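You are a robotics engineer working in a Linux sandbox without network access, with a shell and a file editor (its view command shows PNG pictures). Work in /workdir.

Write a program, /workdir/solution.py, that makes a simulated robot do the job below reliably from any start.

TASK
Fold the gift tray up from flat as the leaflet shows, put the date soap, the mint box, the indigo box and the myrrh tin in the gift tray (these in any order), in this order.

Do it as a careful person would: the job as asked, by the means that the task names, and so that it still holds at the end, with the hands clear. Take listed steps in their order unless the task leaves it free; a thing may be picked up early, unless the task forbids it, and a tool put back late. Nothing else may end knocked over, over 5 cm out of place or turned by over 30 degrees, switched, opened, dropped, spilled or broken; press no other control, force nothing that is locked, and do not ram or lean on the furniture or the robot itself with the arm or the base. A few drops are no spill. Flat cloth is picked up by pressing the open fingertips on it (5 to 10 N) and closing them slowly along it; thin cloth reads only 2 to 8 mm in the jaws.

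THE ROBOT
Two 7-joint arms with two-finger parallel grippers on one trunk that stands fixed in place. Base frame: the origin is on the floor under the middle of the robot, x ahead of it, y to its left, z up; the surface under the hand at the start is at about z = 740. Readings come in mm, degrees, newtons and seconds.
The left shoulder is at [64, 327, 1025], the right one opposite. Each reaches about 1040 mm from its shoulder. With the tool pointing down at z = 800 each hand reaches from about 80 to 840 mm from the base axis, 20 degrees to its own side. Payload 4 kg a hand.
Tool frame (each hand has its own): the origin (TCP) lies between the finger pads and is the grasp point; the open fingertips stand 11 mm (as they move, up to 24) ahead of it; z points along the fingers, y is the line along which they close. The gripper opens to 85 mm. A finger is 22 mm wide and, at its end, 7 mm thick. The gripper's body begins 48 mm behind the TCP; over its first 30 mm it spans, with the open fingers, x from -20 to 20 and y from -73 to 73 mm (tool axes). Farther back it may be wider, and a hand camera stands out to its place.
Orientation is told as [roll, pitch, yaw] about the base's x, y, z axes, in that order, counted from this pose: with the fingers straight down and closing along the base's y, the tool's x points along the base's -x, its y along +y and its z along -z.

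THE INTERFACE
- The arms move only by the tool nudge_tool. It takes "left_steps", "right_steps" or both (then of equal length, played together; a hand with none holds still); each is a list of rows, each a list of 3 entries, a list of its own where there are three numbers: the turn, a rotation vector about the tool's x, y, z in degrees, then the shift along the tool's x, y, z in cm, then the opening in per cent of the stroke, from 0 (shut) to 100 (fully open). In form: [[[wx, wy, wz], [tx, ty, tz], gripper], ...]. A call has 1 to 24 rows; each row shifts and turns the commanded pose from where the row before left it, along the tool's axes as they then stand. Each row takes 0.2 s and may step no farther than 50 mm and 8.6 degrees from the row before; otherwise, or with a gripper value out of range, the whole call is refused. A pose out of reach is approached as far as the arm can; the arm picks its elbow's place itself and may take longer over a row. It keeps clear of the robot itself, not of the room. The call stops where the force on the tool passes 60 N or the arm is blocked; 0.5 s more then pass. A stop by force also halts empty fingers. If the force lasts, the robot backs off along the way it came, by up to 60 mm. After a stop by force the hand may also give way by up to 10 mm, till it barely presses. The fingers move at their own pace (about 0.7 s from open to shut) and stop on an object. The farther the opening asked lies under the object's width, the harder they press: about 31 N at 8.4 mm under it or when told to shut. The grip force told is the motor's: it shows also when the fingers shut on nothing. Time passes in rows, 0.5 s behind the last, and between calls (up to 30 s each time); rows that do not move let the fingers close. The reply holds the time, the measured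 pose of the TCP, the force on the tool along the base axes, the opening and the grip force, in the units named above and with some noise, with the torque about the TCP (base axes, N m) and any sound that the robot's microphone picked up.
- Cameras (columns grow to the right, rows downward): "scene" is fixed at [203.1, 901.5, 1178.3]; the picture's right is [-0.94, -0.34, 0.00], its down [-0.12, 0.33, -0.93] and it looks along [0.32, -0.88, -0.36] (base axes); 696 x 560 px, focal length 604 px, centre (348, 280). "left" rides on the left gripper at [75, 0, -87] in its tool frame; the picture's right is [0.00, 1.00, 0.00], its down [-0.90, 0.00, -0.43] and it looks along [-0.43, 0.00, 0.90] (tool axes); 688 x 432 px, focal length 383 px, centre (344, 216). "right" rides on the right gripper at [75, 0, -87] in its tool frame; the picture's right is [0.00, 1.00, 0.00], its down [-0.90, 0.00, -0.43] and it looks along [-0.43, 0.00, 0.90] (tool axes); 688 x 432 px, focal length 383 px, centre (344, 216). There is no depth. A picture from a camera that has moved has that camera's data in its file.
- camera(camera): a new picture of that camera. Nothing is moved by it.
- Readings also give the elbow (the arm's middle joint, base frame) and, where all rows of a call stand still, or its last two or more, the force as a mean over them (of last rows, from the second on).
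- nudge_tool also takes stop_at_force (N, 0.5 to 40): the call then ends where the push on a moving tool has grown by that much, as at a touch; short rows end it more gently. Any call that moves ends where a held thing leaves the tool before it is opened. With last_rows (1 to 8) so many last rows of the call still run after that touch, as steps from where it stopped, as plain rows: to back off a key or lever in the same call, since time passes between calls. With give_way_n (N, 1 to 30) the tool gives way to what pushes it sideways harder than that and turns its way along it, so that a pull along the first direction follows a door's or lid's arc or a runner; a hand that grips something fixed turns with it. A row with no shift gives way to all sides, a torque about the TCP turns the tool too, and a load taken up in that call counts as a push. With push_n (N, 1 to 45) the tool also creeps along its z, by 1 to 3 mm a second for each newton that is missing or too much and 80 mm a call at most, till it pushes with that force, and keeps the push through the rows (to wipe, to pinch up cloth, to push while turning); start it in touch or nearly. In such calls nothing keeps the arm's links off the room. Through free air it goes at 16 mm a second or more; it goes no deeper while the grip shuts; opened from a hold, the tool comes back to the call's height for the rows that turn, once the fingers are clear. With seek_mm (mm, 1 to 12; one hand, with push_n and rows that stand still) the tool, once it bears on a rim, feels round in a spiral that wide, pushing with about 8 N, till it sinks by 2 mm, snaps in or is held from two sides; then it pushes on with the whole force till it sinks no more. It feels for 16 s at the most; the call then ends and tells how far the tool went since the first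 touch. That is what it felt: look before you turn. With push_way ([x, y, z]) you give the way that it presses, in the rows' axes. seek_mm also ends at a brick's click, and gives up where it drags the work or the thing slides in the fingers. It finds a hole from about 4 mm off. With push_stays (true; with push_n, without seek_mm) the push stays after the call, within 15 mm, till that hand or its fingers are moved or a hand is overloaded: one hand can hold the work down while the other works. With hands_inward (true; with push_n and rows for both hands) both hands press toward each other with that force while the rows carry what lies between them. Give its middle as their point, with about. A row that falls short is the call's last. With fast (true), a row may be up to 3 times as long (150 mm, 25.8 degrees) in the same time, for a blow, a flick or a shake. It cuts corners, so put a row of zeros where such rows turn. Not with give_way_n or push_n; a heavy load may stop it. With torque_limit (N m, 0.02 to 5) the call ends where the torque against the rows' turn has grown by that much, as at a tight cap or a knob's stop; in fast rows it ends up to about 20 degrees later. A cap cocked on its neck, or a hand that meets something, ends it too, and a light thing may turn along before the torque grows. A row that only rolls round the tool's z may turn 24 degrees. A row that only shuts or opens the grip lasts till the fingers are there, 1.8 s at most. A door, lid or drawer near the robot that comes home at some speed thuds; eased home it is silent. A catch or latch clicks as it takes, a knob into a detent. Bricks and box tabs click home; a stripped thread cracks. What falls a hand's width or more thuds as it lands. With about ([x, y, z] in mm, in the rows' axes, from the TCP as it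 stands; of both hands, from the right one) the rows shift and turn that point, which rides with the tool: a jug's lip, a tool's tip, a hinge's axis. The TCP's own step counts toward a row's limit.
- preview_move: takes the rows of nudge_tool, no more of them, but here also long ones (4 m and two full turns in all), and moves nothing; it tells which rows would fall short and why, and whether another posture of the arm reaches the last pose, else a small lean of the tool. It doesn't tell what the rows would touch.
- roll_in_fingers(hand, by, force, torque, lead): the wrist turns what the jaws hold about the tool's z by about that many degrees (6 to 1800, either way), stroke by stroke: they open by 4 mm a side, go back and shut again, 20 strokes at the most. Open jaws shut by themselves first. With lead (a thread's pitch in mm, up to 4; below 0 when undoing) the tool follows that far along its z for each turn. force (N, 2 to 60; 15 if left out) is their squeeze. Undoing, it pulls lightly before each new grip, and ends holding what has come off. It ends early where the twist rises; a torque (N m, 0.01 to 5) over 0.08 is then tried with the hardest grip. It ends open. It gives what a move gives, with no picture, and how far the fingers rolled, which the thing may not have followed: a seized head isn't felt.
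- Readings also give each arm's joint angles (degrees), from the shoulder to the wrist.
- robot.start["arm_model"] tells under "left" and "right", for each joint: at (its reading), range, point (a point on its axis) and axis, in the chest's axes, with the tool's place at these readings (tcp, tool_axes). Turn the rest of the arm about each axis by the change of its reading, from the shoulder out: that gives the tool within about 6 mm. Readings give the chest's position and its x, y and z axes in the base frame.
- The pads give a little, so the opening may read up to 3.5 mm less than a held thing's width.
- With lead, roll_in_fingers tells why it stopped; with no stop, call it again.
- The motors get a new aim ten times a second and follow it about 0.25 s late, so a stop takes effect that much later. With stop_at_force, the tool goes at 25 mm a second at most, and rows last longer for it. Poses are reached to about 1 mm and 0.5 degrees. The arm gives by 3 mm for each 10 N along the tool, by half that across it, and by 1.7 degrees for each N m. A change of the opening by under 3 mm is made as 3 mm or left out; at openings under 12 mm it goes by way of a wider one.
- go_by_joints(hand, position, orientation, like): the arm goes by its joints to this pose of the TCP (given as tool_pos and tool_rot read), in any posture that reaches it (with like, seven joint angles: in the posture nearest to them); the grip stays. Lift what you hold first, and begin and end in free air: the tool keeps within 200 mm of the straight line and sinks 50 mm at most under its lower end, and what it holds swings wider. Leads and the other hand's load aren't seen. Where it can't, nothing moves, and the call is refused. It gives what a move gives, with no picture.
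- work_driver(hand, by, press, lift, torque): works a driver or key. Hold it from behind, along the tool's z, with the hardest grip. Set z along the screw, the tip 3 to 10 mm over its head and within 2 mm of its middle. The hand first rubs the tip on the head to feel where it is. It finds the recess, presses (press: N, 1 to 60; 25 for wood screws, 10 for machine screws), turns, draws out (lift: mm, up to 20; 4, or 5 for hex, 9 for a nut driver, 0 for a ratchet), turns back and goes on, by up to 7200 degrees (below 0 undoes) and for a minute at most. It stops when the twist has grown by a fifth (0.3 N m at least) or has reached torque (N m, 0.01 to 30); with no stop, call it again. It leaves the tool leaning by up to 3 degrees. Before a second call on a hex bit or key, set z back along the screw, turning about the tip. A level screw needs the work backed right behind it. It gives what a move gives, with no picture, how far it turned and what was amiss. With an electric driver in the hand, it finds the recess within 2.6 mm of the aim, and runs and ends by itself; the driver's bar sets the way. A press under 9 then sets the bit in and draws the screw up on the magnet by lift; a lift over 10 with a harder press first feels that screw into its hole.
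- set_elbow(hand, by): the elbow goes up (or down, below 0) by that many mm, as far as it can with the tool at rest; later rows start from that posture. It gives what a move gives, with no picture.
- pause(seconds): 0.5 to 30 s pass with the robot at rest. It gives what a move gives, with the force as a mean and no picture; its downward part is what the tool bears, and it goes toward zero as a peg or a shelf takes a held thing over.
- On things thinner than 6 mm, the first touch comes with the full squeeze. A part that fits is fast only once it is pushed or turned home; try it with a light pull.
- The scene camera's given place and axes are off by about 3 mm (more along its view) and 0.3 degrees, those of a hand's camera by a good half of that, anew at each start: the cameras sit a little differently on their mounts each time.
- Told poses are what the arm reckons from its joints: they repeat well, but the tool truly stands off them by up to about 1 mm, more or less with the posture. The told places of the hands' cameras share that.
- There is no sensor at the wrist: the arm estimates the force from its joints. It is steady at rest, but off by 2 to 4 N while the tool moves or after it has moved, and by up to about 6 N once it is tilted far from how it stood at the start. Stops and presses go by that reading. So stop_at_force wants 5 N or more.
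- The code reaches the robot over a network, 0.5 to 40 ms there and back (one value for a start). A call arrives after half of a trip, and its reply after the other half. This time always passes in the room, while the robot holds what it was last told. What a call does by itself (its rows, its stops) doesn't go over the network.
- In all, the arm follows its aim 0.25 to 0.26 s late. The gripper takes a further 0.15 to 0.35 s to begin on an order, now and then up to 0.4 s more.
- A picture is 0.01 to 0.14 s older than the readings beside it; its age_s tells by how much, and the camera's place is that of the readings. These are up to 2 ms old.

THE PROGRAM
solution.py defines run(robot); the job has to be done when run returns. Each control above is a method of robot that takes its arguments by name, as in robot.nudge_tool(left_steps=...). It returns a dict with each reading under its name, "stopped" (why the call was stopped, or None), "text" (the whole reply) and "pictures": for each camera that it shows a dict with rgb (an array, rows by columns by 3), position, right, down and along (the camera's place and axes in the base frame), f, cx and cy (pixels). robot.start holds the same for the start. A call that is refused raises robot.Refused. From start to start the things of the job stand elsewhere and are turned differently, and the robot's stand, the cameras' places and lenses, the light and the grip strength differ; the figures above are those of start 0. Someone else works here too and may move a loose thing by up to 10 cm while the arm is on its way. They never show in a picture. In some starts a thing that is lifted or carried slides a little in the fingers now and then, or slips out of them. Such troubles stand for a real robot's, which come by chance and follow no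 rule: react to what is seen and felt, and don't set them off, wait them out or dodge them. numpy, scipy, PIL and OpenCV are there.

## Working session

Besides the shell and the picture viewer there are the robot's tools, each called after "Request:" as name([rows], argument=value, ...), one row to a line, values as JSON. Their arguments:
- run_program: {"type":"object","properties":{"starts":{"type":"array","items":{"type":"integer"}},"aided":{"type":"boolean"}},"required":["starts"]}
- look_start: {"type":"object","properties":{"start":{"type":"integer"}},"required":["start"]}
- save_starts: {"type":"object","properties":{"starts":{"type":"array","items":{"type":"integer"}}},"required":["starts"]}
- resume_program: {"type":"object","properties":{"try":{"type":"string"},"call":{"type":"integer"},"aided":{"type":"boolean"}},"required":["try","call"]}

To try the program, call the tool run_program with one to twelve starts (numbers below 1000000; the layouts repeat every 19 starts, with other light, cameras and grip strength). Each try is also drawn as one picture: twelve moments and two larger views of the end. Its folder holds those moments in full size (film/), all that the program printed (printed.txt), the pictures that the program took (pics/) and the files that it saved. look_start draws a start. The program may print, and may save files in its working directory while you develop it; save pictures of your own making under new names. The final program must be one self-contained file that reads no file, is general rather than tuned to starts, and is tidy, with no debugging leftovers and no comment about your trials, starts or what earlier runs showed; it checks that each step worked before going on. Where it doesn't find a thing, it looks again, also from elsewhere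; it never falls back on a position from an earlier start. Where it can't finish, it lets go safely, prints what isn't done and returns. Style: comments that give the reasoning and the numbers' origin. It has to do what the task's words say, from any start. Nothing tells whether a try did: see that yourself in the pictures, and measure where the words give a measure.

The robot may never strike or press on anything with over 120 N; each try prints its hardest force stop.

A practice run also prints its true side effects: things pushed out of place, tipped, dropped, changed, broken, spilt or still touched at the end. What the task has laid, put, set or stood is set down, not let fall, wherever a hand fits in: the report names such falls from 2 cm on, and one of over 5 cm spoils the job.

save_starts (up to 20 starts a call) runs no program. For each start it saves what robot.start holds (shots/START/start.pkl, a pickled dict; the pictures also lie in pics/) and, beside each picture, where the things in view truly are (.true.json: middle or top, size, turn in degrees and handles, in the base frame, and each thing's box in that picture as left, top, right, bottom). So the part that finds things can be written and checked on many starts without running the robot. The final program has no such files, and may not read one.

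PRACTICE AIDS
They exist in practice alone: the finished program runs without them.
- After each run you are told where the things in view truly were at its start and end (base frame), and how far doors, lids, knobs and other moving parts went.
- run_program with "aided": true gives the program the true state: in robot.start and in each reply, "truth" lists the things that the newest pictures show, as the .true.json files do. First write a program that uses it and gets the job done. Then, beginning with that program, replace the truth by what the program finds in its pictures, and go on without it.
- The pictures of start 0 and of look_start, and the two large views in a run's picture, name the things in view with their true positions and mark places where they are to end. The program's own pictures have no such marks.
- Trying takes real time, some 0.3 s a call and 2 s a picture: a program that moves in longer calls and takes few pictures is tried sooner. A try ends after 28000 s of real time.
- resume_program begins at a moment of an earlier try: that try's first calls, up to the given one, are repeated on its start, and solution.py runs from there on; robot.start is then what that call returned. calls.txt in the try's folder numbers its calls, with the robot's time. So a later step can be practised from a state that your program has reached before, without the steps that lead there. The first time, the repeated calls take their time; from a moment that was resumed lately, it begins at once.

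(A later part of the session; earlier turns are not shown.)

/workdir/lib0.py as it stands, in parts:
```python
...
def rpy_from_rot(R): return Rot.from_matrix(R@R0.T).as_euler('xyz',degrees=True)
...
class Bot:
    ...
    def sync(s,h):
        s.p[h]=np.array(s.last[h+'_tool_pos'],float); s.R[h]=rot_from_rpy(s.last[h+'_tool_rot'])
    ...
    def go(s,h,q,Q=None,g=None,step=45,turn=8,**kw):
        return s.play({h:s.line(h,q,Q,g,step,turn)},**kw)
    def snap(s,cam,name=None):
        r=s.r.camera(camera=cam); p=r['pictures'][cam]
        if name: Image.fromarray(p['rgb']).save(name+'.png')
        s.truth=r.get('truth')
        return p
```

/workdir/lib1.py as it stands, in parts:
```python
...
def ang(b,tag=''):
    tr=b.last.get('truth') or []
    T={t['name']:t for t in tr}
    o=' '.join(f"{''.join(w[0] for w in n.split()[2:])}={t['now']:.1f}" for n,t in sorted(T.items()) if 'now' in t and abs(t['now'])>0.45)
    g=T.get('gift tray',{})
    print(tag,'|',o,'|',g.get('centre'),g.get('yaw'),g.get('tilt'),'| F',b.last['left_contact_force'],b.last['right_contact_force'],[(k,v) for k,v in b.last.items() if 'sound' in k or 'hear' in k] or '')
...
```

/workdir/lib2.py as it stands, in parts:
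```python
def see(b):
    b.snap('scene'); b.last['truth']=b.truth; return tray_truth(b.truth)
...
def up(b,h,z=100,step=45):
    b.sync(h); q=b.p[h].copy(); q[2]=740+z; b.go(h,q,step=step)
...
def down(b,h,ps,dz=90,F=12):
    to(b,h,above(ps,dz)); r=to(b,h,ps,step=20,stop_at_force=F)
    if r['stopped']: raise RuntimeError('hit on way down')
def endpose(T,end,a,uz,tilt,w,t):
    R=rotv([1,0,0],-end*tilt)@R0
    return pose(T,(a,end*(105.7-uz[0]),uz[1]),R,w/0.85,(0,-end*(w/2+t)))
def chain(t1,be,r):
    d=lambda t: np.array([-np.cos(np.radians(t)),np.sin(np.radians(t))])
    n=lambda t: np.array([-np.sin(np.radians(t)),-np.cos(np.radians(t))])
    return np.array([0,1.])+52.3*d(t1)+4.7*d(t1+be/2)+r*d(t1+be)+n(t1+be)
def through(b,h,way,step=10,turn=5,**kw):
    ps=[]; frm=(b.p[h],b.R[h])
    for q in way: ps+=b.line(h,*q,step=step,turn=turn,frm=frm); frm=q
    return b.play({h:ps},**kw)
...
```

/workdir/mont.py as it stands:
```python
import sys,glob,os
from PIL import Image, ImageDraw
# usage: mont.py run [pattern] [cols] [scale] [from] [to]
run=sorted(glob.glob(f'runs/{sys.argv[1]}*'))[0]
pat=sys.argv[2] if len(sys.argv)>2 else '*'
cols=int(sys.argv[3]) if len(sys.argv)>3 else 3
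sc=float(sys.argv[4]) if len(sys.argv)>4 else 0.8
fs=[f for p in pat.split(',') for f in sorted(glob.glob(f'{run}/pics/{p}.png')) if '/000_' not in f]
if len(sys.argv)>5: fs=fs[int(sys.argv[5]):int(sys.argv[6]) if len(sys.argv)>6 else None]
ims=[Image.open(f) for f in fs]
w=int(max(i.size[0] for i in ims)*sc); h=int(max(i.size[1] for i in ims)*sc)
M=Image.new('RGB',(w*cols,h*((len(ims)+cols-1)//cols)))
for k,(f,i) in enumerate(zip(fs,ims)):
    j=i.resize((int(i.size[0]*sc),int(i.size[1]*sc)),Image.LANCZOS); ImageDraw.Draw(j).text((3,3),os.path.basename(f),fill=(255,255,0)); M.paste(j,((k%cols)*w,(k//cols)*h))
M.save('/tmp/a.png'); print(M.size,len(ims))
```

```bash
cd /workdir; head -18 runs/023*/printed.txt | cut -c1-230; python mont.py 023 '*right*' 3 0.9 0 9
```

```text
start | bw=78.1 fw=72.6 lbe=76.0 lfe=76.5 rbe=76.5 rfe=76.4 | [393.0, 97.0, 741.0] -88.0 0 | F [-1.3, 1.9, 26.2] [-1.8, -0.6, 0.1] 
[-50.6, 60.7, -75.7, 122.3, 32.1, 31.0, 146.1]
S-20 | bw=77.1 fw=72.6 lbe=75.5 lfe=76.4 rbe=76.5 rfe=76.4 riw=27.6 row=8.8 rwt=30.2 | [393.0, 97.0, 741.0] -88.0 0 | F [-1.2, 1.9, 26.0] [-2.3, -6.4, 1.9] 
S20 | bw=77.1 fw=72.6 lbe=75.5 lfe=76.4 rbe=76.5 rfe=76.4 riw=18.4 row=36.1 rwt=25.6 | [393.0, 97.0, 741.0] -88.0 0 | F [-1.2, 1.9, 26.0] [-1.6, -3.2, -0.3] 
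S65 | bw=73.9 fw=72.3 lbe=75.5 lfe=76.4 rbe=81.6 rfe=81.0 riw=10.3 row=66.1 rwt=14.2 | [393.0, 97.0, 741.0] -88.0 0 | F [-1.5, 2.1, 24.2] [-1.4, -1.7, -1.1] 
S90 | bw=73.3 fw=72.3 lbe=75.5 lfe=76.4 rbe=88.4 rfe=88.4 riw=10.3 row=86.4 rwt=14.2 | [393.0, 97.0, 741.0] -88.0 0 | F [-1.5, 2.1, 24.2] [-1.3, -3.0, -0.4] 
Sfree | bw=73.3 fw=72.3 lbe=75.5 lfe=76.4 rbe=76.9 rfe=76.8 riw=10.3 row=40.3 rwt=14.1 | [393.0, 97.0, 741.0] -88.0 0 | F [-1.5, 2.4, 24.2] [-1.5, -0.4, 0.0] 
[-42.8, 67.9, -60.9, 123.8, 42.7, 18.3, 145.3]
B-35 | bw=73.3 fw=72.3 lbe=75.5 lfe=76.4 rbe=76.9 rfe=76.8 riw=10.3 row=46.3 rwt=14.1 | [393.0, 97.0, 741.0] -88.0 0 | F [-1.4, 2.0, 24.1] [-1.0, -1.5, -0.1] 
B43 | bw=72.4 fw=72.1 lbe=75.5 lfe=76.4 rbe=85.4 rfe=85.3 riw=10.3 row=77.9 rwt=14.1 | [393.0, 97.0, 741.0] -88.0 0 | F [-1.4, 2.1, 24.0] [-0.8, -3.7, 1.4] 
B60 | bw=72.4 fw=72.1 lbe=75.5 lfe=76.4 rbe=89.1 rfe=89.1 riw=10.3 row=88.5 rwt=14.1 | [393.0, 97.0, 741.0] -88.0 0 | F [-1.3, 1.8, 23.8] [-1.4, -3.1, 0.5] 
B75 | bw=72.4 fw=72.1 lbe=75.5 lfe=76.4 rbe=112.2 rfe=111.8 riw=11.0 row=97.0 rwt=18.9 | [393.0, 97.0, 741.0] -88.0 0 | F [-1.3, 1.8, 24.0] [-0.4, -4.8, 0.4] 
B88 | bw=70.1 fw=70.6 lbe=75.5 lfe=76.4 rbe=127.5 rfe=128.2 riw=13.4 row=104.1 rwt=22.7 | [393.0, 97.0, 741.0] -88.0 0 | F [-1.4, 1.7, 23.6] [-1.2, -3.3, 3.1] 
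C | bw=76.6 fw=76.6 lbe=75.5 lfe=76.4 rbe=152.4 rfe=152.4 riw=25.1 row=112.0 rwt=34.8 | [393.0, 97.0, 741.0] -88.0 0 | F [-1.1, 1.9, 23.7] [-5.6, -4.8, 16.9] 
C | bw=70.0 fw=70.0 lbe=75.5 lfe=76.4 rbe=147.0 rfe=147.0 riw=13.2 row=113.7 rwt=31.6 | [393.0, 97.0, 741.0] -88.0 0 | F [-0.7, 1.8, 25.1] [-1.3, -3.5, 2.0] 
SHORT right 7.7 [25.3, 44.8, -30.3, 99.2, 30.4, 43.7, 111.5] ["right joints allow a turn about the tool's z of: [360.0, -90.0]"]
SHORT right 7.0 [25.2, 44.7, -30.3, 99.4, 30.5, 43.5, 111.6] ["right joints allow a turn about the tool's z of: [360.0, -90.0]"]
w 22 32.7 12.8 | bw=66.4 fw=69.1 lbe=75.5 lfe=76.4 rbe=140.7 rfe=140.3 riw=21.8 row=100.1 rwt=54.2 | [393.0, 97.0, 741.0] -88.0 0 | F [-0.7, 1.5, 25.5] [-1.8, 2.7, 11.0] 
(1857, 1164) 9
```

View /tmp/a.png

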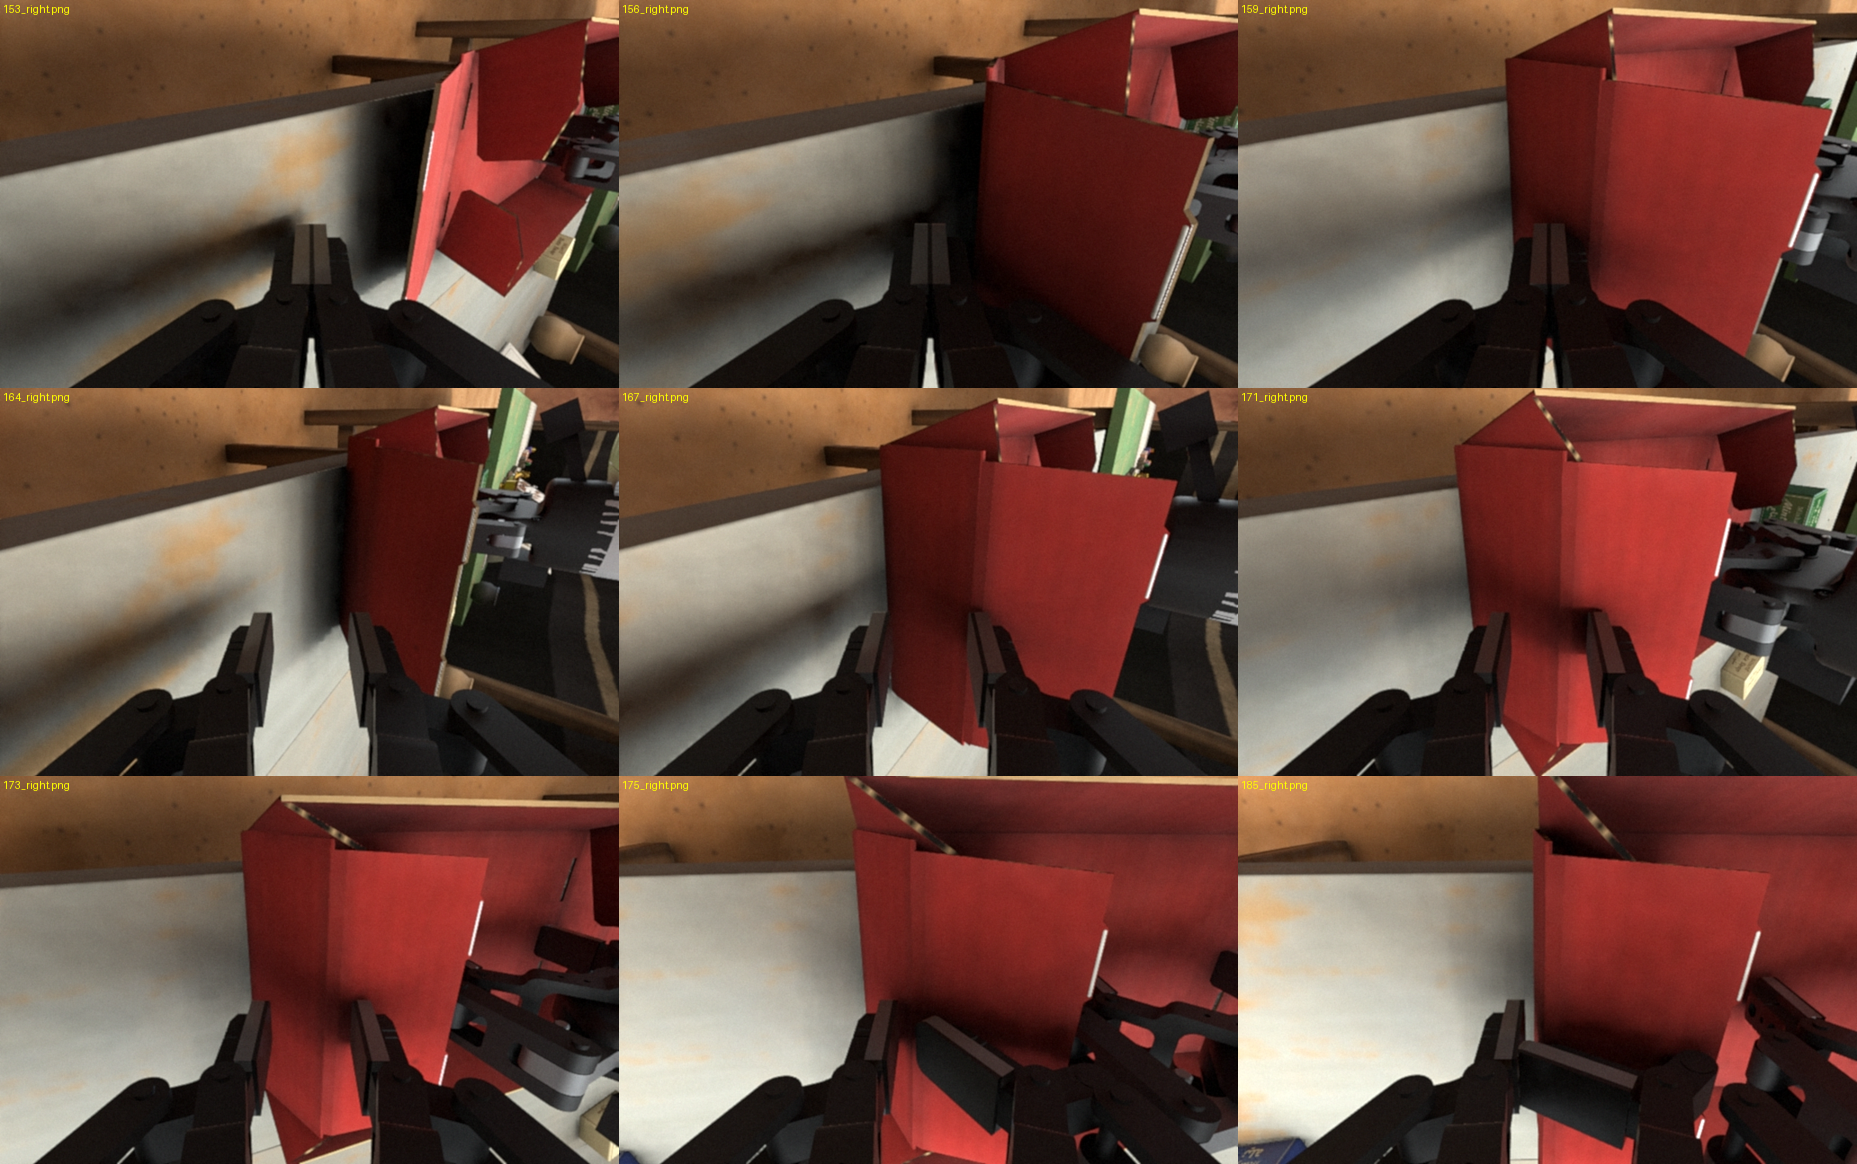

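```bash
cd /workdir; cat >> lib2.py <<'E'
def roll_end(b,h,T,end,t0=21):
    w=38
    def A(t1,be,tilt,du=0):
        t=np.radians(tilt); return endpose(T,end,0,chain(t1,be,49)+18*np.array([np.sin(t),-np.cos(t)])+[du,0],tilt,w,12)
    B=lambda t1,be,tilt,r=30: endpose(T,end,0,chain(t1,be,r),tilt,w,7)
    down(b,h,A(t0,0,15,-15),80); b.snap(h)
    through(b,h,[A(t0,0,15)]); ang(b,'A0')
    through(b,h,[A(32,14,22)]); ang(b,'A32')
    through(b,h,[A(42,26,28)]); ang(b,'A42'); b.snap(h)
    through(b,h,[B(52,40,30)]); ang(b,'B52')
    through(b,h,[B(70,60,30)],stop_at_force=20); ang(b,'B70'); b.snap(h)
    through(b,h,[B(82,75,28)],stop_at_force=20); ang(b,'B82')
    C=lambda z,tilt,w: endpose(T,end,0,(-1.5,z),tilt,w,-w)
    for q in (C(37,24,w),C(28,10,w),C(14,0,w)):
        through(b,h,[q],stop_at_force=20); ang(b,'C'); b.snap(h)
    for w in (28,18,9):
        q=C(14,0,w); b.go(h,q[0],q[1],q[2]); ang(b,f"w {w} {b.last[h+'_opening']} {b.last[h+'_grip_force']}")
    b.go(h,b.p[h],g=0); ang(b,f"shut {b.last[h+'_opening']}"); b.snap(h); print([l for l in b.last['text'].split('\n') if not l.startswith(('left_','right_','chest','time'))])
    b.go(h,b.p[h],g=25); ang(b,'open'); up(b,h,120); b.snap(h); ang(b,'off')
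E
cat > exp.py <<'E'
def run(robot):
    b=Bot(robot); b.g['right']=0; b.g['left']=100; T=see(b); ang(b,'start')
    ps=endpose(T,-1,0,(-125,120),15,0,7)
    b.last=robot.go_by_joints(hand='right',position=ps[0].tolist(),orientation=rpy_from_rot(ps[1]).tolist(),like=[30,10,0,120,0,50,120]); b.sync('right'); print(b.last['right_joint angles'])
    roll_end(b,'right',T,-1); print(b.last['right_joint angles'])
    up(b,'left'); see(b); ang(b,'end')
E
cat lib0.py lib1.py lib2.py exp.py > solution.py
```

```text
(no output)
```

Request:
resume_program(try="022_start0", call=117, aided=true)

```text
start 0: the program ran to its end; ended at 224 s after 29 calls; force stops 0; side effects: gift tray right inner is still touched; picture: runs/024_start0/film.png
truly, at the start (base frame, mm): gift tray middle [586.0, 111.0, 741.0], turned -82.0 degrees; date soap middle [629.0, 391.0, 757.0], turned 117.0 degrees; gift tray inside top [590.0, 111.0, 742.0], turned -82.0 degrees; mint box middle [400.0, 361.0, 762.0], turned -174.0 degrees; indigo box middle [532.0, -167.0, 755.0], turned 102.0 degrees; myrrh tin middle [519.0, -281.0, 756.0], turned -143.0 degrees; gift tray right front ear middle [515.0, -33.0, 741.0], turned to 0.0 degrees (shut 90.0, open 0.0); gift tray right inner wall middle [612.0, -76.0, 741.0], turned to 0.0 degrees (shut 90.0, open 0.0); gift tray right wall top middle [608.0, -48.0, 741.0], turned to 0.0 degrees (shut 90.0, open 0.0); gift tray right outer wall middle [604.0, -20.0, 741.0], turned to 0.0 degrees (shut 90.0, open 0.0); gift tray left front ear middle [478.0, 230.0, 741.0], turned to 0.0 degrees (shut 90.0, open 0.0); gift tray left inner wall middle [560.0, 297.0, 741.0], turned to 0.0 degrees (shut 90.0, open 0.0); gift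 tray left wall top middle [564.0, 270.0, 741.0], turned to 0.0 degrees (shut 90.0, open 0.0); gift tray right back ear middle [694.0, -8.0, 741.0], turned to 0.0 degrees (shut 90.0, open 0.0); gift tray left outer wall middle [568.0, 241.0, 741.0], turned to 0.0 degrees (shut 90.0, open 0.0); gift tray front wall middle [495.0, 98.0, 741.0], turned to 0.0 degrees (shut 90.0, open 0.0)
truly, at the end (base frame, mm): gift tray middle [393.0, 98.0, 741.0], turned -88.0 degrees; date soap middle [629.0, 391.0, 757.0], turned 117.0 degrees; gift tray inside top [397.0, 98.0, 742.0], turned -88.0 degrees; mint box middle [400.0, 361.0, 762.0], turned -174.0 degrees; indigo box middle [532.0, -167.0, 755.0], turned 102.0 degrees; myrrh tin middle [519.0, -281.0, 756.0], turned -143.0 degrees; gift tray right inner wall middle [395.0, 11.0, 821.0], turned to -0.1 degrees (shut 90.0, open 0.0); gift tray right wall top middle [396.0, 6.0, 794.0], turned to -2.9 degrees (shut 90.0, open 0.0); gift tray right outer wall middle [396.0, -1.0, 766.0], turned to 104.2 degrees (shut 90.0, open 0.0); gift tray left back ear middle [447.0, 210.0, 777.0], turned to 75.5 degrees (shut 90.0, open 0.0); gift tray left front ear middle [333.0, 207.0, 777.0], turned to 76.4 degrees (shut 90.0, open 0.0); gift tray right front ear middle [337.0, 5.0, 776.0], turned to 113.9 degrees (shut 90.0, open 0.0); gift tray right back ear middle [454.0, 8.0, 776.0], turned to 113.8 degrees (shut 90.0, open 0.0); gift tray back wall middle [474.0, 100.0, 762.0], turned to 54.9 degrees (shut 90.0, open 0.0); gift tray front wall middle [312.0, 96.0, 762.0], turned to 55.1 degrees (shut 90.0, open 0.0); gift tray left outer wall middle [389.0, 230.0, 741.0], turned to 0.0 degrees (shut 90.0, open 0.0)
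truly, parts that move: gift tray right front ear turns from 90 (shut) to 0 (open) degrees: 0 at the start, 0 to 166.4 on the way, 113.9 at the end; gift tray right inner wall turns from 90 (shut) to 0 (open) degrees: 0 at the start, -14.9 to 7.5 on the way, -0.1 at the end; gift tray right wall top turns from 90 (shut) to 0 (open) degrees: 0 at the start, -17.1 to 13.1 on the way, -2.9 at the end; gift tray right outer wall turns from 90 (shut) to 0 (open) degrees: 0 at the start, 0 to 155.4 on the way, 104.2 at the end; gift tray left front ear turns from 90 (shut) to 0 (open) degrees: 0 at the start, 0 to 76.5 on the way, 76.4 at the end; gift tray left inner wall turns from 90 (shut) to 0 (open) degrees: 0 at the start, 0 to 0 on the way, -0 at the end; gift tray left wall top turns from 90 (shut) to 0 (open) degrees: 0 at the start, 0 to 0 on the way, -0 at the end; gift tray right back ear turns from 90 (shut) to 0 (open) degrees: 0 at the start, 0 to 166.3 on the way, 113.8 at the end
7.7 rfe=127.5 riw=6.2 row=103.9 rwt=7.8 | [393.0, 97.0, 741.0] -88.0 0 | F [-1.1, 1.7, 26.0] [-0.8, -3.6, -0.1] 
C | bw=67.1 fw=66.8 lbe=75.5 lfe=76.4 rbe=151.9 rfe=151.2 riw=7.5 row=121.6 rwt=11.7 | [393.0, 97.0, 741.0] -88.0 0 | F [-1.0, 1.5, 25.7] [-3.0, -1.9, 4.3] 
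C | bw=62.7 fw=62.7 lbe=75.5 lfe=76.4 rbe=164.8 rfe=164.7 riw=-2.1 row=133.1 rwt=13.1 | [393.0, 97.0, 741.0] -88.0 0 | F [-1.3, 3.0, 26.3] [-1.5, -3.5, 14.5] 
C | bw=37.1 fw=37.2 lbe=75.5 lfe=76.4 rbe=166.3 rfe=166.4 riw=-14.9 row=155.3 rwt=-16.1 | [393.0, 97.0, 741.0] -88.0 0 | F [-2.0, 3.2, 24.1] [-0.7, -2.0, 12.1] 
w 28 28.8 0.0 | bw=36.2 fw=36.3 lbe=75.5 lfe=76.4 rbe=165.9 rfe=166.0 riw=-13.5 row=155.4 rwt=-17.1 | [393.0, 97.0, 741.0] -88.0 0 | F [-2.0, 3.3, 24.4] [-0.4, -0.8, 2.9] 
SHORT right 6.6 [34.8, 44.0, -14.9, 100.2, 17.4, 39.1, 122.5] ["right joints allow a turn about the tool's z of: [360.0, -90.0]"]
w 18 18.3 0.0 | bw=36.2 fw=36.3 lbe=75.5 lfe=76.4 rbe=164.0 rfe=164.0 riw=-11.4 row=152.9 rwt=-15.1 | [393.0, 97.0, 741.0] -88.0 0 | F [-1.9, 3.4, 24.5] [-1.2, -0.7, 0.7] 
SHORT right 6.9 [34.4, 43.9, -14.9, 100.8, 17.5, 38.6, 122.6] ["right joints allow a turn about the tool's z of: [360.0, -90.0]"]
w 9 8.7 0.1 | bw=36.3 fw=36.5 lbe=75.5 lfe=76.4 rbe=161.2 rfe=161.2 riw=-8.8 row=149.6 rwt=-12.3 | [393.0, 97.0, 741.0] -88.0 0 | F [-1.8, 2.7, 24.3] [-0.3, 0.7, 1.6] 
SHORT right 6.8 [34.5, 43.8, -14.9, 100.9, 17.5, 38.6, 122.6] ["right joints allow a turn about the tool's z of: [360.0, -90.0]"]
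shut 0.0 | bw=40.1 fw=40.3 lbe=75.5 lfe=76.4 rbe=159.4 rfe=159.4 riw=-6.1 row=146.3 rwt=-9.4 | [393.0, 97.0, 741.0] -88.0 0 | F [-1.6, 2.4, 24.1] [-0.2, 0.9, 0.8] 
["right joints allow a turn about the tool's z of: [360.0, -90.0]"]
SHORT right 6.9 [34.4, 43.7, -14.9, 101.0, 17.5, 38.6, 122.6] ["right joints allow a turn about the tool's z of: [360.0, -90.0]"]
open | bw=37.1 fw=37.2 lbe=75.5 lfe=76.4 rbe=156.7 rfe=156.8 riw=-4.6 row=144.5 rwt=-7.9 | [393.0, 97.0, 741.0] -88.0 0 | F [-1.6, 2.1, 24.0] [1.0, -2.8, 1.9] 
off | bw=40.2 fw=40.3 lbe=75.5 lfe=76.4 rbe=156.0 rfe=156.1 riw=-3.2 row=142.9 rwt=-6.3 | [393.0, 97.0, 741.0] -88.0 0 | F [-1.3, 1.8, 24.0] [-0.7, -0.6, 0.1] 
[32.5, 35.1, -17.7, 97.1, 13.8, 50.8, 125.9]
SHORT left 11.0 [160.2, -59.5, 98.8, 117.5, 65.4, 69.5, 86.3] ["left joints allow a turn about the tool's z of: [100.0, -290.0]"]
end | bw=54.9 fw=55.1 lbe=75.5 lfe=76.4 rbe=113.8 rfe=113.9 row=104.2 rwt=-2.9 | [393.0, 98.0, 741.0] -88.0 0 | F [0.5, 0.3, -2.0] [-0.8, -0.3, -0.4]
```

```bash
cd /workdir; ls; cat lib0.py lib1.py
```

```text
exp.py
exp_full.py
lib0.py
lib1.py
lib2.py
mont.py
pics
runs
shots
solution.py
start0
tr.py
vis0.py
import numpy as np, json
from scipy.spatial.transform import Rotation as Rot
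from PIL import Image
R0=np.diag([-1.,1.,-1.])
def rot_from_rpy(rpy): return Rot.from_euler('xyz',rpy,degrees=True).as_matrix()@R0
def rpy_from_rot(R): return Rot.from_matrix(R@R0.T).as_euler('xyz',degrees=True)
def unit(v): v=np.asarray(v,float); return v/np.linalg.norm(v)
def rotv(ax,deg): return Rot.from_rotvec(unit(ax)*np.radians(deg)).as_matrix()
def frame(z,y):
    z=unit(z); y=unit(np.asarray(y,float)-z*np.dot(y,z)); return np.column_stack([np.cross(y,z),y,z])
class Bot:
    def __init__(s,robot):
        s.r=robot; s.last=robot.start; s.p={}; s.R={}; s.g={}
        for h in('left','right'):
            s.sync(h); s.g[h]=min(100,s.last[h+'_opening']/0.85)
    def sync(s,h):
        s.p[h]=np.array(s.last[h+'_tool_pos'],float); s.R[h]=rot_from_rpy(s.last[h+'_tool_rot'])
    def rows(s,h,poses):
        p,R=s.p[h],s.R[h]; out=[]
        for q,Q,g in poses:
            out.append([Rot.from_matrix(R.T@Q).as_rotvec(degrees=True).tolist(),(R.T@(q-p)/10).tolist(),float(g)]); p,R=q,Q
        return out
    def line(s,h,q,Q=None,g=None,step=45,turn=8,n=None,frm=None):
        p,R=(s.p[h],s.R[h]) if frm is None else frm[:2]
        Q=R if Q is None else Q; g=s.g[h] if g is None else g; q=np.array(q,float)
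        w=Rot.from_matrix(R.T@Q).as_rotvec()
        n=n or int(max(1,np.ceil(np.linalg.norm(q-p)/step),np.ceil(np.degrees(np.linalg.norm(w))/turn)))
        return [(p+(q-p)*k/n,R@Rot.from_rotvec(w*k/n).as_matrix(),g) for k in range(1,n+1)]
    def play(s,plans,**kw):
        n=max(len(v) for v in plans.values())
        plans={h:v+[v[-1]]*(n-len(v)) for h,v in plans.items()}
        i=0
        while i<n:
            a={h+'_steps':s.rows(h,v[i:i+24]) for h,v in plans.items()}
            s.last=s.r.nudge_tool(**a,**kw)
            for h,v in plans.items():
                s.p[h],s.R[h],s.g[h]=v[i:i+24][-1]
            why=s.last['stopped']
            for h in plans:
                d=np.linalg.norm(s.p[h]-s.last[h+'_tool_pos'])
                if d>6 and not why and not kw: print('SHORT',h,round(d,1),s.last[h+'_joint angles'],[l for l in s.last['text'].split('\n') if not l.startswith(('left_','right_','chest','time'))])
            if why or kw:
                for h in plans: s.sync(h)
            if why and 'left the tool' in why and not getattr(s,'carry',False):
                k=int(why.split('row ')[1].split()[0].strip(':;,'))
                return s.play({h:s.line(h,*v[i+k-1])+v[i+k:] for h,v in plans.items()},**kw)
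            if why: print('STOP',why[:160]) if 'as was asked' not in why else None; break
            i+=24
        return s.last
    def go(s,h,q,Q=None,g=None,step=45,turn=8,**kw):
        return s.play({h:s.line(h,q,Q,g,step,turn)},**kw)
    def snap(s,cam,name=None):
        r=s.r.camera(camera=cam); p=r['pictures'][cam]
        if name: Image.fromarray(p['rgb']).save(name+'.png')
        s.truth=r.get('truth')
        return p
def tip_ahead(g):
    w=g*0.85
    return 24.2-(57-np.sqrt(57**2-(w/2-6)**2))
class Tray:
    def __init__(s,c,yaw):
        s.c=np.array([c[0],c[1],740.]); s.yaw=yaw; s.M=rotv([0,0,1],yaw)
    def P(s,a,b,z): return s.c+s.M@np.array([a,b,z],float)
    def inv(s,p): return s.M.T@(np.array(p,float)-s.c)
def tray_truth(tr):
    T={t['name']:t for t in tr}; g=T['gift tray']; yaw=g['yaw']%180-90
    return Tray(g['centre'],yaw)
np.set_printoptions(suppress=True,precision=1,linewidth=200)
def ang(b,tag=''):
    tr=b.last.get('truth') or []
    T={t['name']:t for t in tr}
    o=' '.join(f"{''.join(w[0] for w in n.split()[2:])}={t['now']:.1f}" for n,t in sorted(T.items()) if 'now' in t and abs(t['now'])>0.45)
    g=T.get('gift tray',{})
    print(tag,'|',o,'|',g.get('centre'),g.get('yaw'),g.get('tilt'),'| F',b.last['left_contact_force'],b.last['right_contact_force'],[(k,v) for k,v in b.last.items() if 'sound' in k or 'hear' in k] or '')
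def pose(T,tip,R,g=0,off=(0,0)):
    Q=T.M@R
    return (T.P(*tip)-Q@np.array([off[0],off[1],tip_ahead(g)]),Q,g)
def to(b,h,ps,step=45,turn=8,**kw): return b.go(h,ps[0],ps[1],ps[2],step,turn,**kw)
def tipnow(b,T,h,g=0):
    R=rot_from_rpy(b.last[h+'_tool_rot']); return T.inv(np.array(b.last[h+'_tool_pos'])+R[:,2]*tip_ahead(g)).round(1)
def still(b,h,n=2,**kw): return b.play({h:[(b.p[h],b.R[h],b.g[h])]*n},**kw)
```

```bash
cd /workdir; cat lib2.py; echo -------; cat exp.py; echo ------; cat exp_full.py
```

```text
def see(b):
    b.snap('scene'); b.last['truth']=b.truth; return tray_truth(b.truth)
def hold(b,h,T,a,bb,R=R0,F=25,top=70,g=100):
    to(b,h,pose(T,(a,bb,top),R,g)); to(b,h,pose(T,(a,bb,12),R,g))
    to(b,h,pose(T,(a,bb,-5),R,g),step=5,stop_at_force=6)
    still(b,h,4,push_n=F,push_stays=True,push_way=(b.R[h].T@[0,0,-1]).tolist())
def up(b,h,z=100,step=45):
    b.sync(h); q=b.p[h].copy(); q[2]=740+z; b.go(h,q,step=step)
def drag(b,h,T,G,a=0,bb=0):
    hold(b,h,T,a,bb,F=15); z=tipnow(b,T,h,100)[2]
    to(b,h,pose(G,(a,bb,z),R0,100),step=12,turn=3,push_n=15); ang(b,'dragged'); up(b,h)
def wallpose(T,side,bb,th,lean,L=51,ca=None,out=0,s=15,r=42):
    # side -1 front, +1 back
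    ca=66*side if ca is None else ca
    ln=lean if th<100 else lean*max(0,1-(th-100)/40)
    R=rotv([0,1,0],ln*side)@R0
    t=np.radians(th); e=np.array([side*np.cos(t),0,np.sin(t)]); n=np.array([side*np.sin(t),0,-np.cos(t)])
    c=np.array([ca,bb,1.])
    if th<90-lean: tip=c+L*e+n+R[:,2]*s
    else: tip=c+min(r,L-s+(th-90+lean)/5)*e+n
    tip=tip+[side*out,0,0]
    tip[2]=max(tip[2],2+22*np.sin(np.radians(ln))) if side>0 else tip[2]
    return pose(T,tip,R,0,(11*side,0))
def arc(f,t0,t1,d=6): return [f(t) for t in np.linspace(t0,t1,int(abs(t1-t0)/d)+2)]
def above(ps,dz): return (ps[0]+[0,0,dz],ps[1],ps[2])
def earpose(T,side,end,ph,r=38,z=24):
    # side: front -1/back +1; end: right -1/left +1; closed fingers, default yaw
    t=np.radians(ph); e=np.array([-side*np.sin(t),end*np.cos(t),0]); n=np.array([side*np.cos(t),end*np.sin(t),0])
    half=11*abs(n[0])+7.5*abs(n[1])
    return pose(T,np.array([side*66.,end*103.,z])+r*e+n*(1+half),rotv([1,0,0],-end*np.interp(ph,[60,120],[0,10]))@R0,0)
def down(b,h,ps,dz=90,F=12):
    to(b,h,above(ps,dz)); r=to(b,h,ps,step=20,stop_at_force=F)
    if r['stopped']: raise RuntimeError('hit on way down')
def endpose(T,end,a,uz,tilt,w,t):
    R=rotv([1,0,0],-end*tilt)@R0
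    return pose(T,(a,end*(105.7-uz[0]),uz[1]),R,w/0.85,(0,-end*(w/2+t)))
def chain(t1,be,r):
    d=lambda t: np.array([-np.cos(np.radians(t)),np.sin(np.radians(t))])
    n=lambda t: np.array([-np.sin(np.radians(t)),-np.cos(np.radians(t))])
    return np.array([0,1.])+52.3*d(t1)+4.7*d(t1+be/2)+r*d(t1+be)+n(t1+be)
def through(b,h,way,step=10,turn=5,**kw):
    ps=[]; frm=(b.p[h],b.R[h])
    for q in way: ps+=b.line(h,*q,step=step,turn=turn,frm=frm); frm=q
    return b.play({h:ps},**kw)
def sidepose(T,end,th,out=0):
    lean=np.interp(th,[20,60],[20,28]); s=np.interp(th,[20,60],[15,20])
    R=rotv([0,1,0],-lean)@R0; t=np.radians(th); r=45
    c=np.array([-66.5-out,end*(105.7+r*np.cos(t)+np.sin(t)),1+r*np.sin(t)-np.cos(t)])
    return pose(T,c+s*R[:,2],R,0,(-11,-end*11))
def raise_end(b,h,T,end):
    f=lambda th,out=0: sidepose(T,end,th,out)
    down(b,h,f(0,12)); to(b,h,f(0),step=6); ang(b,'at flap'); b.snap(h)
    t0=0
    for th in (30,60,75,86):
        b.play({h:arc(f,t0,th)}); t0=th; ang(b,f'side {th}')
    b.snap(h)
    b.play({h:arc(f,th,35,8)}); to(b,h,f(35,25)); ang(b,'free'); up(b,h,130); b.snap(h)
def roll_end(b,h,T,end):
    def O(t1,tilt,w=30,r=40,du=0):
        t=np.radians(t1); return endpose(T,end,0,(-r*np.cos(t)-np.sin(t)+du,1+r*np.sin(t)-np.cos(t)),tilt,w,-w)
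    to(b,h,O(43,58,du=-85)); still(b,h); b.snap(h)
    through(b,h,[O(43,58,du=-35)]); ang(b,'B-35')
    through(b,h,[O(43,58)]); ang(b,'B43'); b.snap(h)
    through(b,h,[O(60,52)],stop_at_force=25); ang(b,'B60')
    through(b,h,[O(75,46)],stop_at_force=25); ang(b,'B75')
    through(b,h,[O(88,40)],stop_at_force=25); ang(b,'B88'); b.snap(h)
    C=lambda z,tilt,w: endpose(T,end,0,(-1.5,z),tilt,w,-w)
    for q in (C(33,20,30),C(25,0,30)):
        through(b,h,[q],stop_at_force=25); ang(b,'C'); b.snap(h)
    for w in (22,14,7):
        q=C(25,0,w); b.go(h,q[0],q[1]); b.go(h,q[0],q[1],q[2]); ang(b,f"w {w} {b.last[h+'_opening']} {b.last[h+'_grip_force']}")
    b.go(h,b.p[h],g=0); ang(b,f"shut {b.last[h+'_opening']}"); b.snap(h)
    b.go(h,b.p[h],g=30); ang(b,'open'); up(b,h,120); b.snap(h); ang(b,'off')
def stand_end(b,h,T,end):
    def O(t1,du=0,tilt=42):
        t=np.radians(t1); r=40; return endpose(T,end,0,(-r*np.cos(t)-np.sin(t)+du,max(15,1+r*np.sin(t)-np.cos(t))),tilt,0,7)
    down(b,h,O(20,-85),80); b.snap(h)
    through(b,h,[O(20,-20)]); ang(b,'S-20'); through(b,h,[O(20)]); ang(b,'S20'); b.snap(h)
    through(b,h,[O(35),O(50),O(65)],stop_at_force=25); ang(b,'S65')
    through(b,h,[O(77),O(90)],stop_at_force=25); ang(b,'S90'); b.snap(h)
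    through(b,h,[O(65),O(43),O(43,-85)]); ang(b,'Sfree')
def roll_end(b,h,T,end,t0=21):
    w=38
    def A(t1,be,tilt,du=0):
        t=np.radians(tilt); return endpose(T,end,0,chain(t1,be,49)+18*np.array([np.sin(t),-np.cos(t)])+[du,0],tilt,w,12)
    B=lambda t1,be,tilt,r=30: endpose(T,end,0,chain(t1,be,r),tilt,w,7)
    down(b,h,A(t0,0,15,-15),80); b.snap(h)
    through(b,h,[A(t0,0,15)]); ang(b,'A0')
    through(b,h,[A(32,14,22)]); ang(b,'A32')
    through(b,h,[A(42,26,28)]); ang(b,'A42'); b.snap(h)
    through(b,h,[B(52,40,30)]); ang(b,'B52')
    through(b,h,[B(70,60,30)],stop_at_force=20); ang(b,'B70'); b.snap(h)
    through(b,h,[B(82,75,28)],stop_at_force=20); ang(b,'B82')
    C=lambda z,tilt,w: endpose(T,end,0,(-1.5,z),tilt,w,-w)
    for q in (C(37,24,w),C(28,10,w),C(14,0,w)):
        through(b,h,[q],stop_at_force=20); ang(b,'C'); b.snap(h)
    for w in (28,18,9):
        q=C(14,0,w); b.go(h,q[0],q[1],q[2]); ang(b,f"w {w} {b.last[h+'_opening']} {b.last[h+'_grip_force']}")
    b.go(h,b.p[h],g=0); ang(b,f"shut {b.last[h+'_opening']}"); b.snap(h); print([l for l in b.last['text'].split('\n') if not l.startswith(('left_','right_','chest','time'))])
    b.go(h,b.p[h],g=25); ang(b,'open'); up(b,h,120); b.snap(h); ang(b,'off')
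-------
def run(robot):
    b=Bot(robot); b.g['right']=0; b.g['left']=100; T=see(b); ang(b,'start')
    ps=endpose(T,-1,0,(-125,120),15,0,7)
    b.last=robot.go_by_joints(hand='right',position=ps[0].tolist(),orientation=rpy_from_rot(ps[1]).tolist(),like=[30,10,0,120,0,50,120]); b.sync('right'); print(b.last['right_joint angles'])
    roll_end(b,'right',T,-1); print(b.last['right_joint angles'])
    up(b,'left'); see(b); ang(b,'end')
------
def run(robot):
    b=Bot(robot); T=tray_truth(robot.start['truth']); print(T.c,T.yaw)
    to(b,'right',pose(T,(-200,-200,200),R0))
    drag(b,'left',T,Tray((436,95),2.7)); T=see(b); print(T.c,T.yaw)
    hold(b,'left',T,88,45,rotv([0,1,0],20)@R0,F=15); ang(b,'hold back')
    f=lambda th,out=0: wallpose(T,-1,-55,th,20,L=183,ca=66,out=out)
    down(b,'right',f(0,12)); to(b,'right',f(0),step=6)
    b.play({'right':arc(f,0,60,4)}); ang(b,'lifted'); b.snap('scene')
    b.play({'right':arc(f,60,30,5)}); ang(b,'30'); b.play({'right':arc(f,30,18,5)}); ang(b,'18'); to(b,'right',f(18,30)); ang(b,'free')
    up(b,'left',30,step=5); up(b,'left',100); T=see(b); ang(b,'released')
    hold(b,'left',T,25,45); 
    f=lambda th,out=0: wallpose(T,-1,-55,th,20,out=out)
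    down(b,'right',f(0,12),40); to(b,'right',f(0),step=6)
    b.play({'right':arc(f,0,150)}); still(b,'right'); ang(b,f'fw')
    b.play({'right':arc(f,150,65,8)}); ang(b,'  back')
    up(b,'right',120); up(b,'left',20); T=see(b)
    hold(b,'left',T,-25,45); 
    f=lambda th,out=0: wallpose(T,1,-55,th,12,out=out)
    down(b,'right',f(15,12),110); to(b,'right',f(15),step=6); ang(b,'at')
    b.play({'right':arc(f,15,152)}); still(b,'right'); ang(b,f'bw')
    b.play({'right':arc(f,152,65,8)}); ang(b,'  back')
    up(b,'right',120); up(b,'left',20); T=see(b)
    for h,o,end in (('right','left',-1),('left','right',1)):
        if end>0: to(b,'left',pose(T,(0,200,110),R0,0))
        hold(b,o,T,0,-45*end,top=110 if end>0 else 30)
        for side in (-1,1):
            f=lambda ph: earpose(T,side,end,ph)
            down(b,h,f(-50),100)
            b.play({h:arc(f,-50,90,10)}); ang(b,'ear 90')
            b.play({h:arc(f,90,150,10)}); ang(b,'ear 150'); b.snap(h)
            b.play({h:arc(f,150,55,10)}); ang(b,'  back'); up(b,h,110)
        b.snap(h); up(b,o,110); T=see(b)
    to(b,'left',pose(T,(0,250,150),R0,100))
    drag(b,'right',T,Tray((376,95),2.7)); T=see(b); print(T.c,T.yaw)
    to(b,'right',pose(T,(0,-200,120),R0,0))
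    hold(b,'left',T,10,45,top=110)
    roll_end(b,'right',T,-1)
    up(b,'left'); see(b); ang(b,'end')
```

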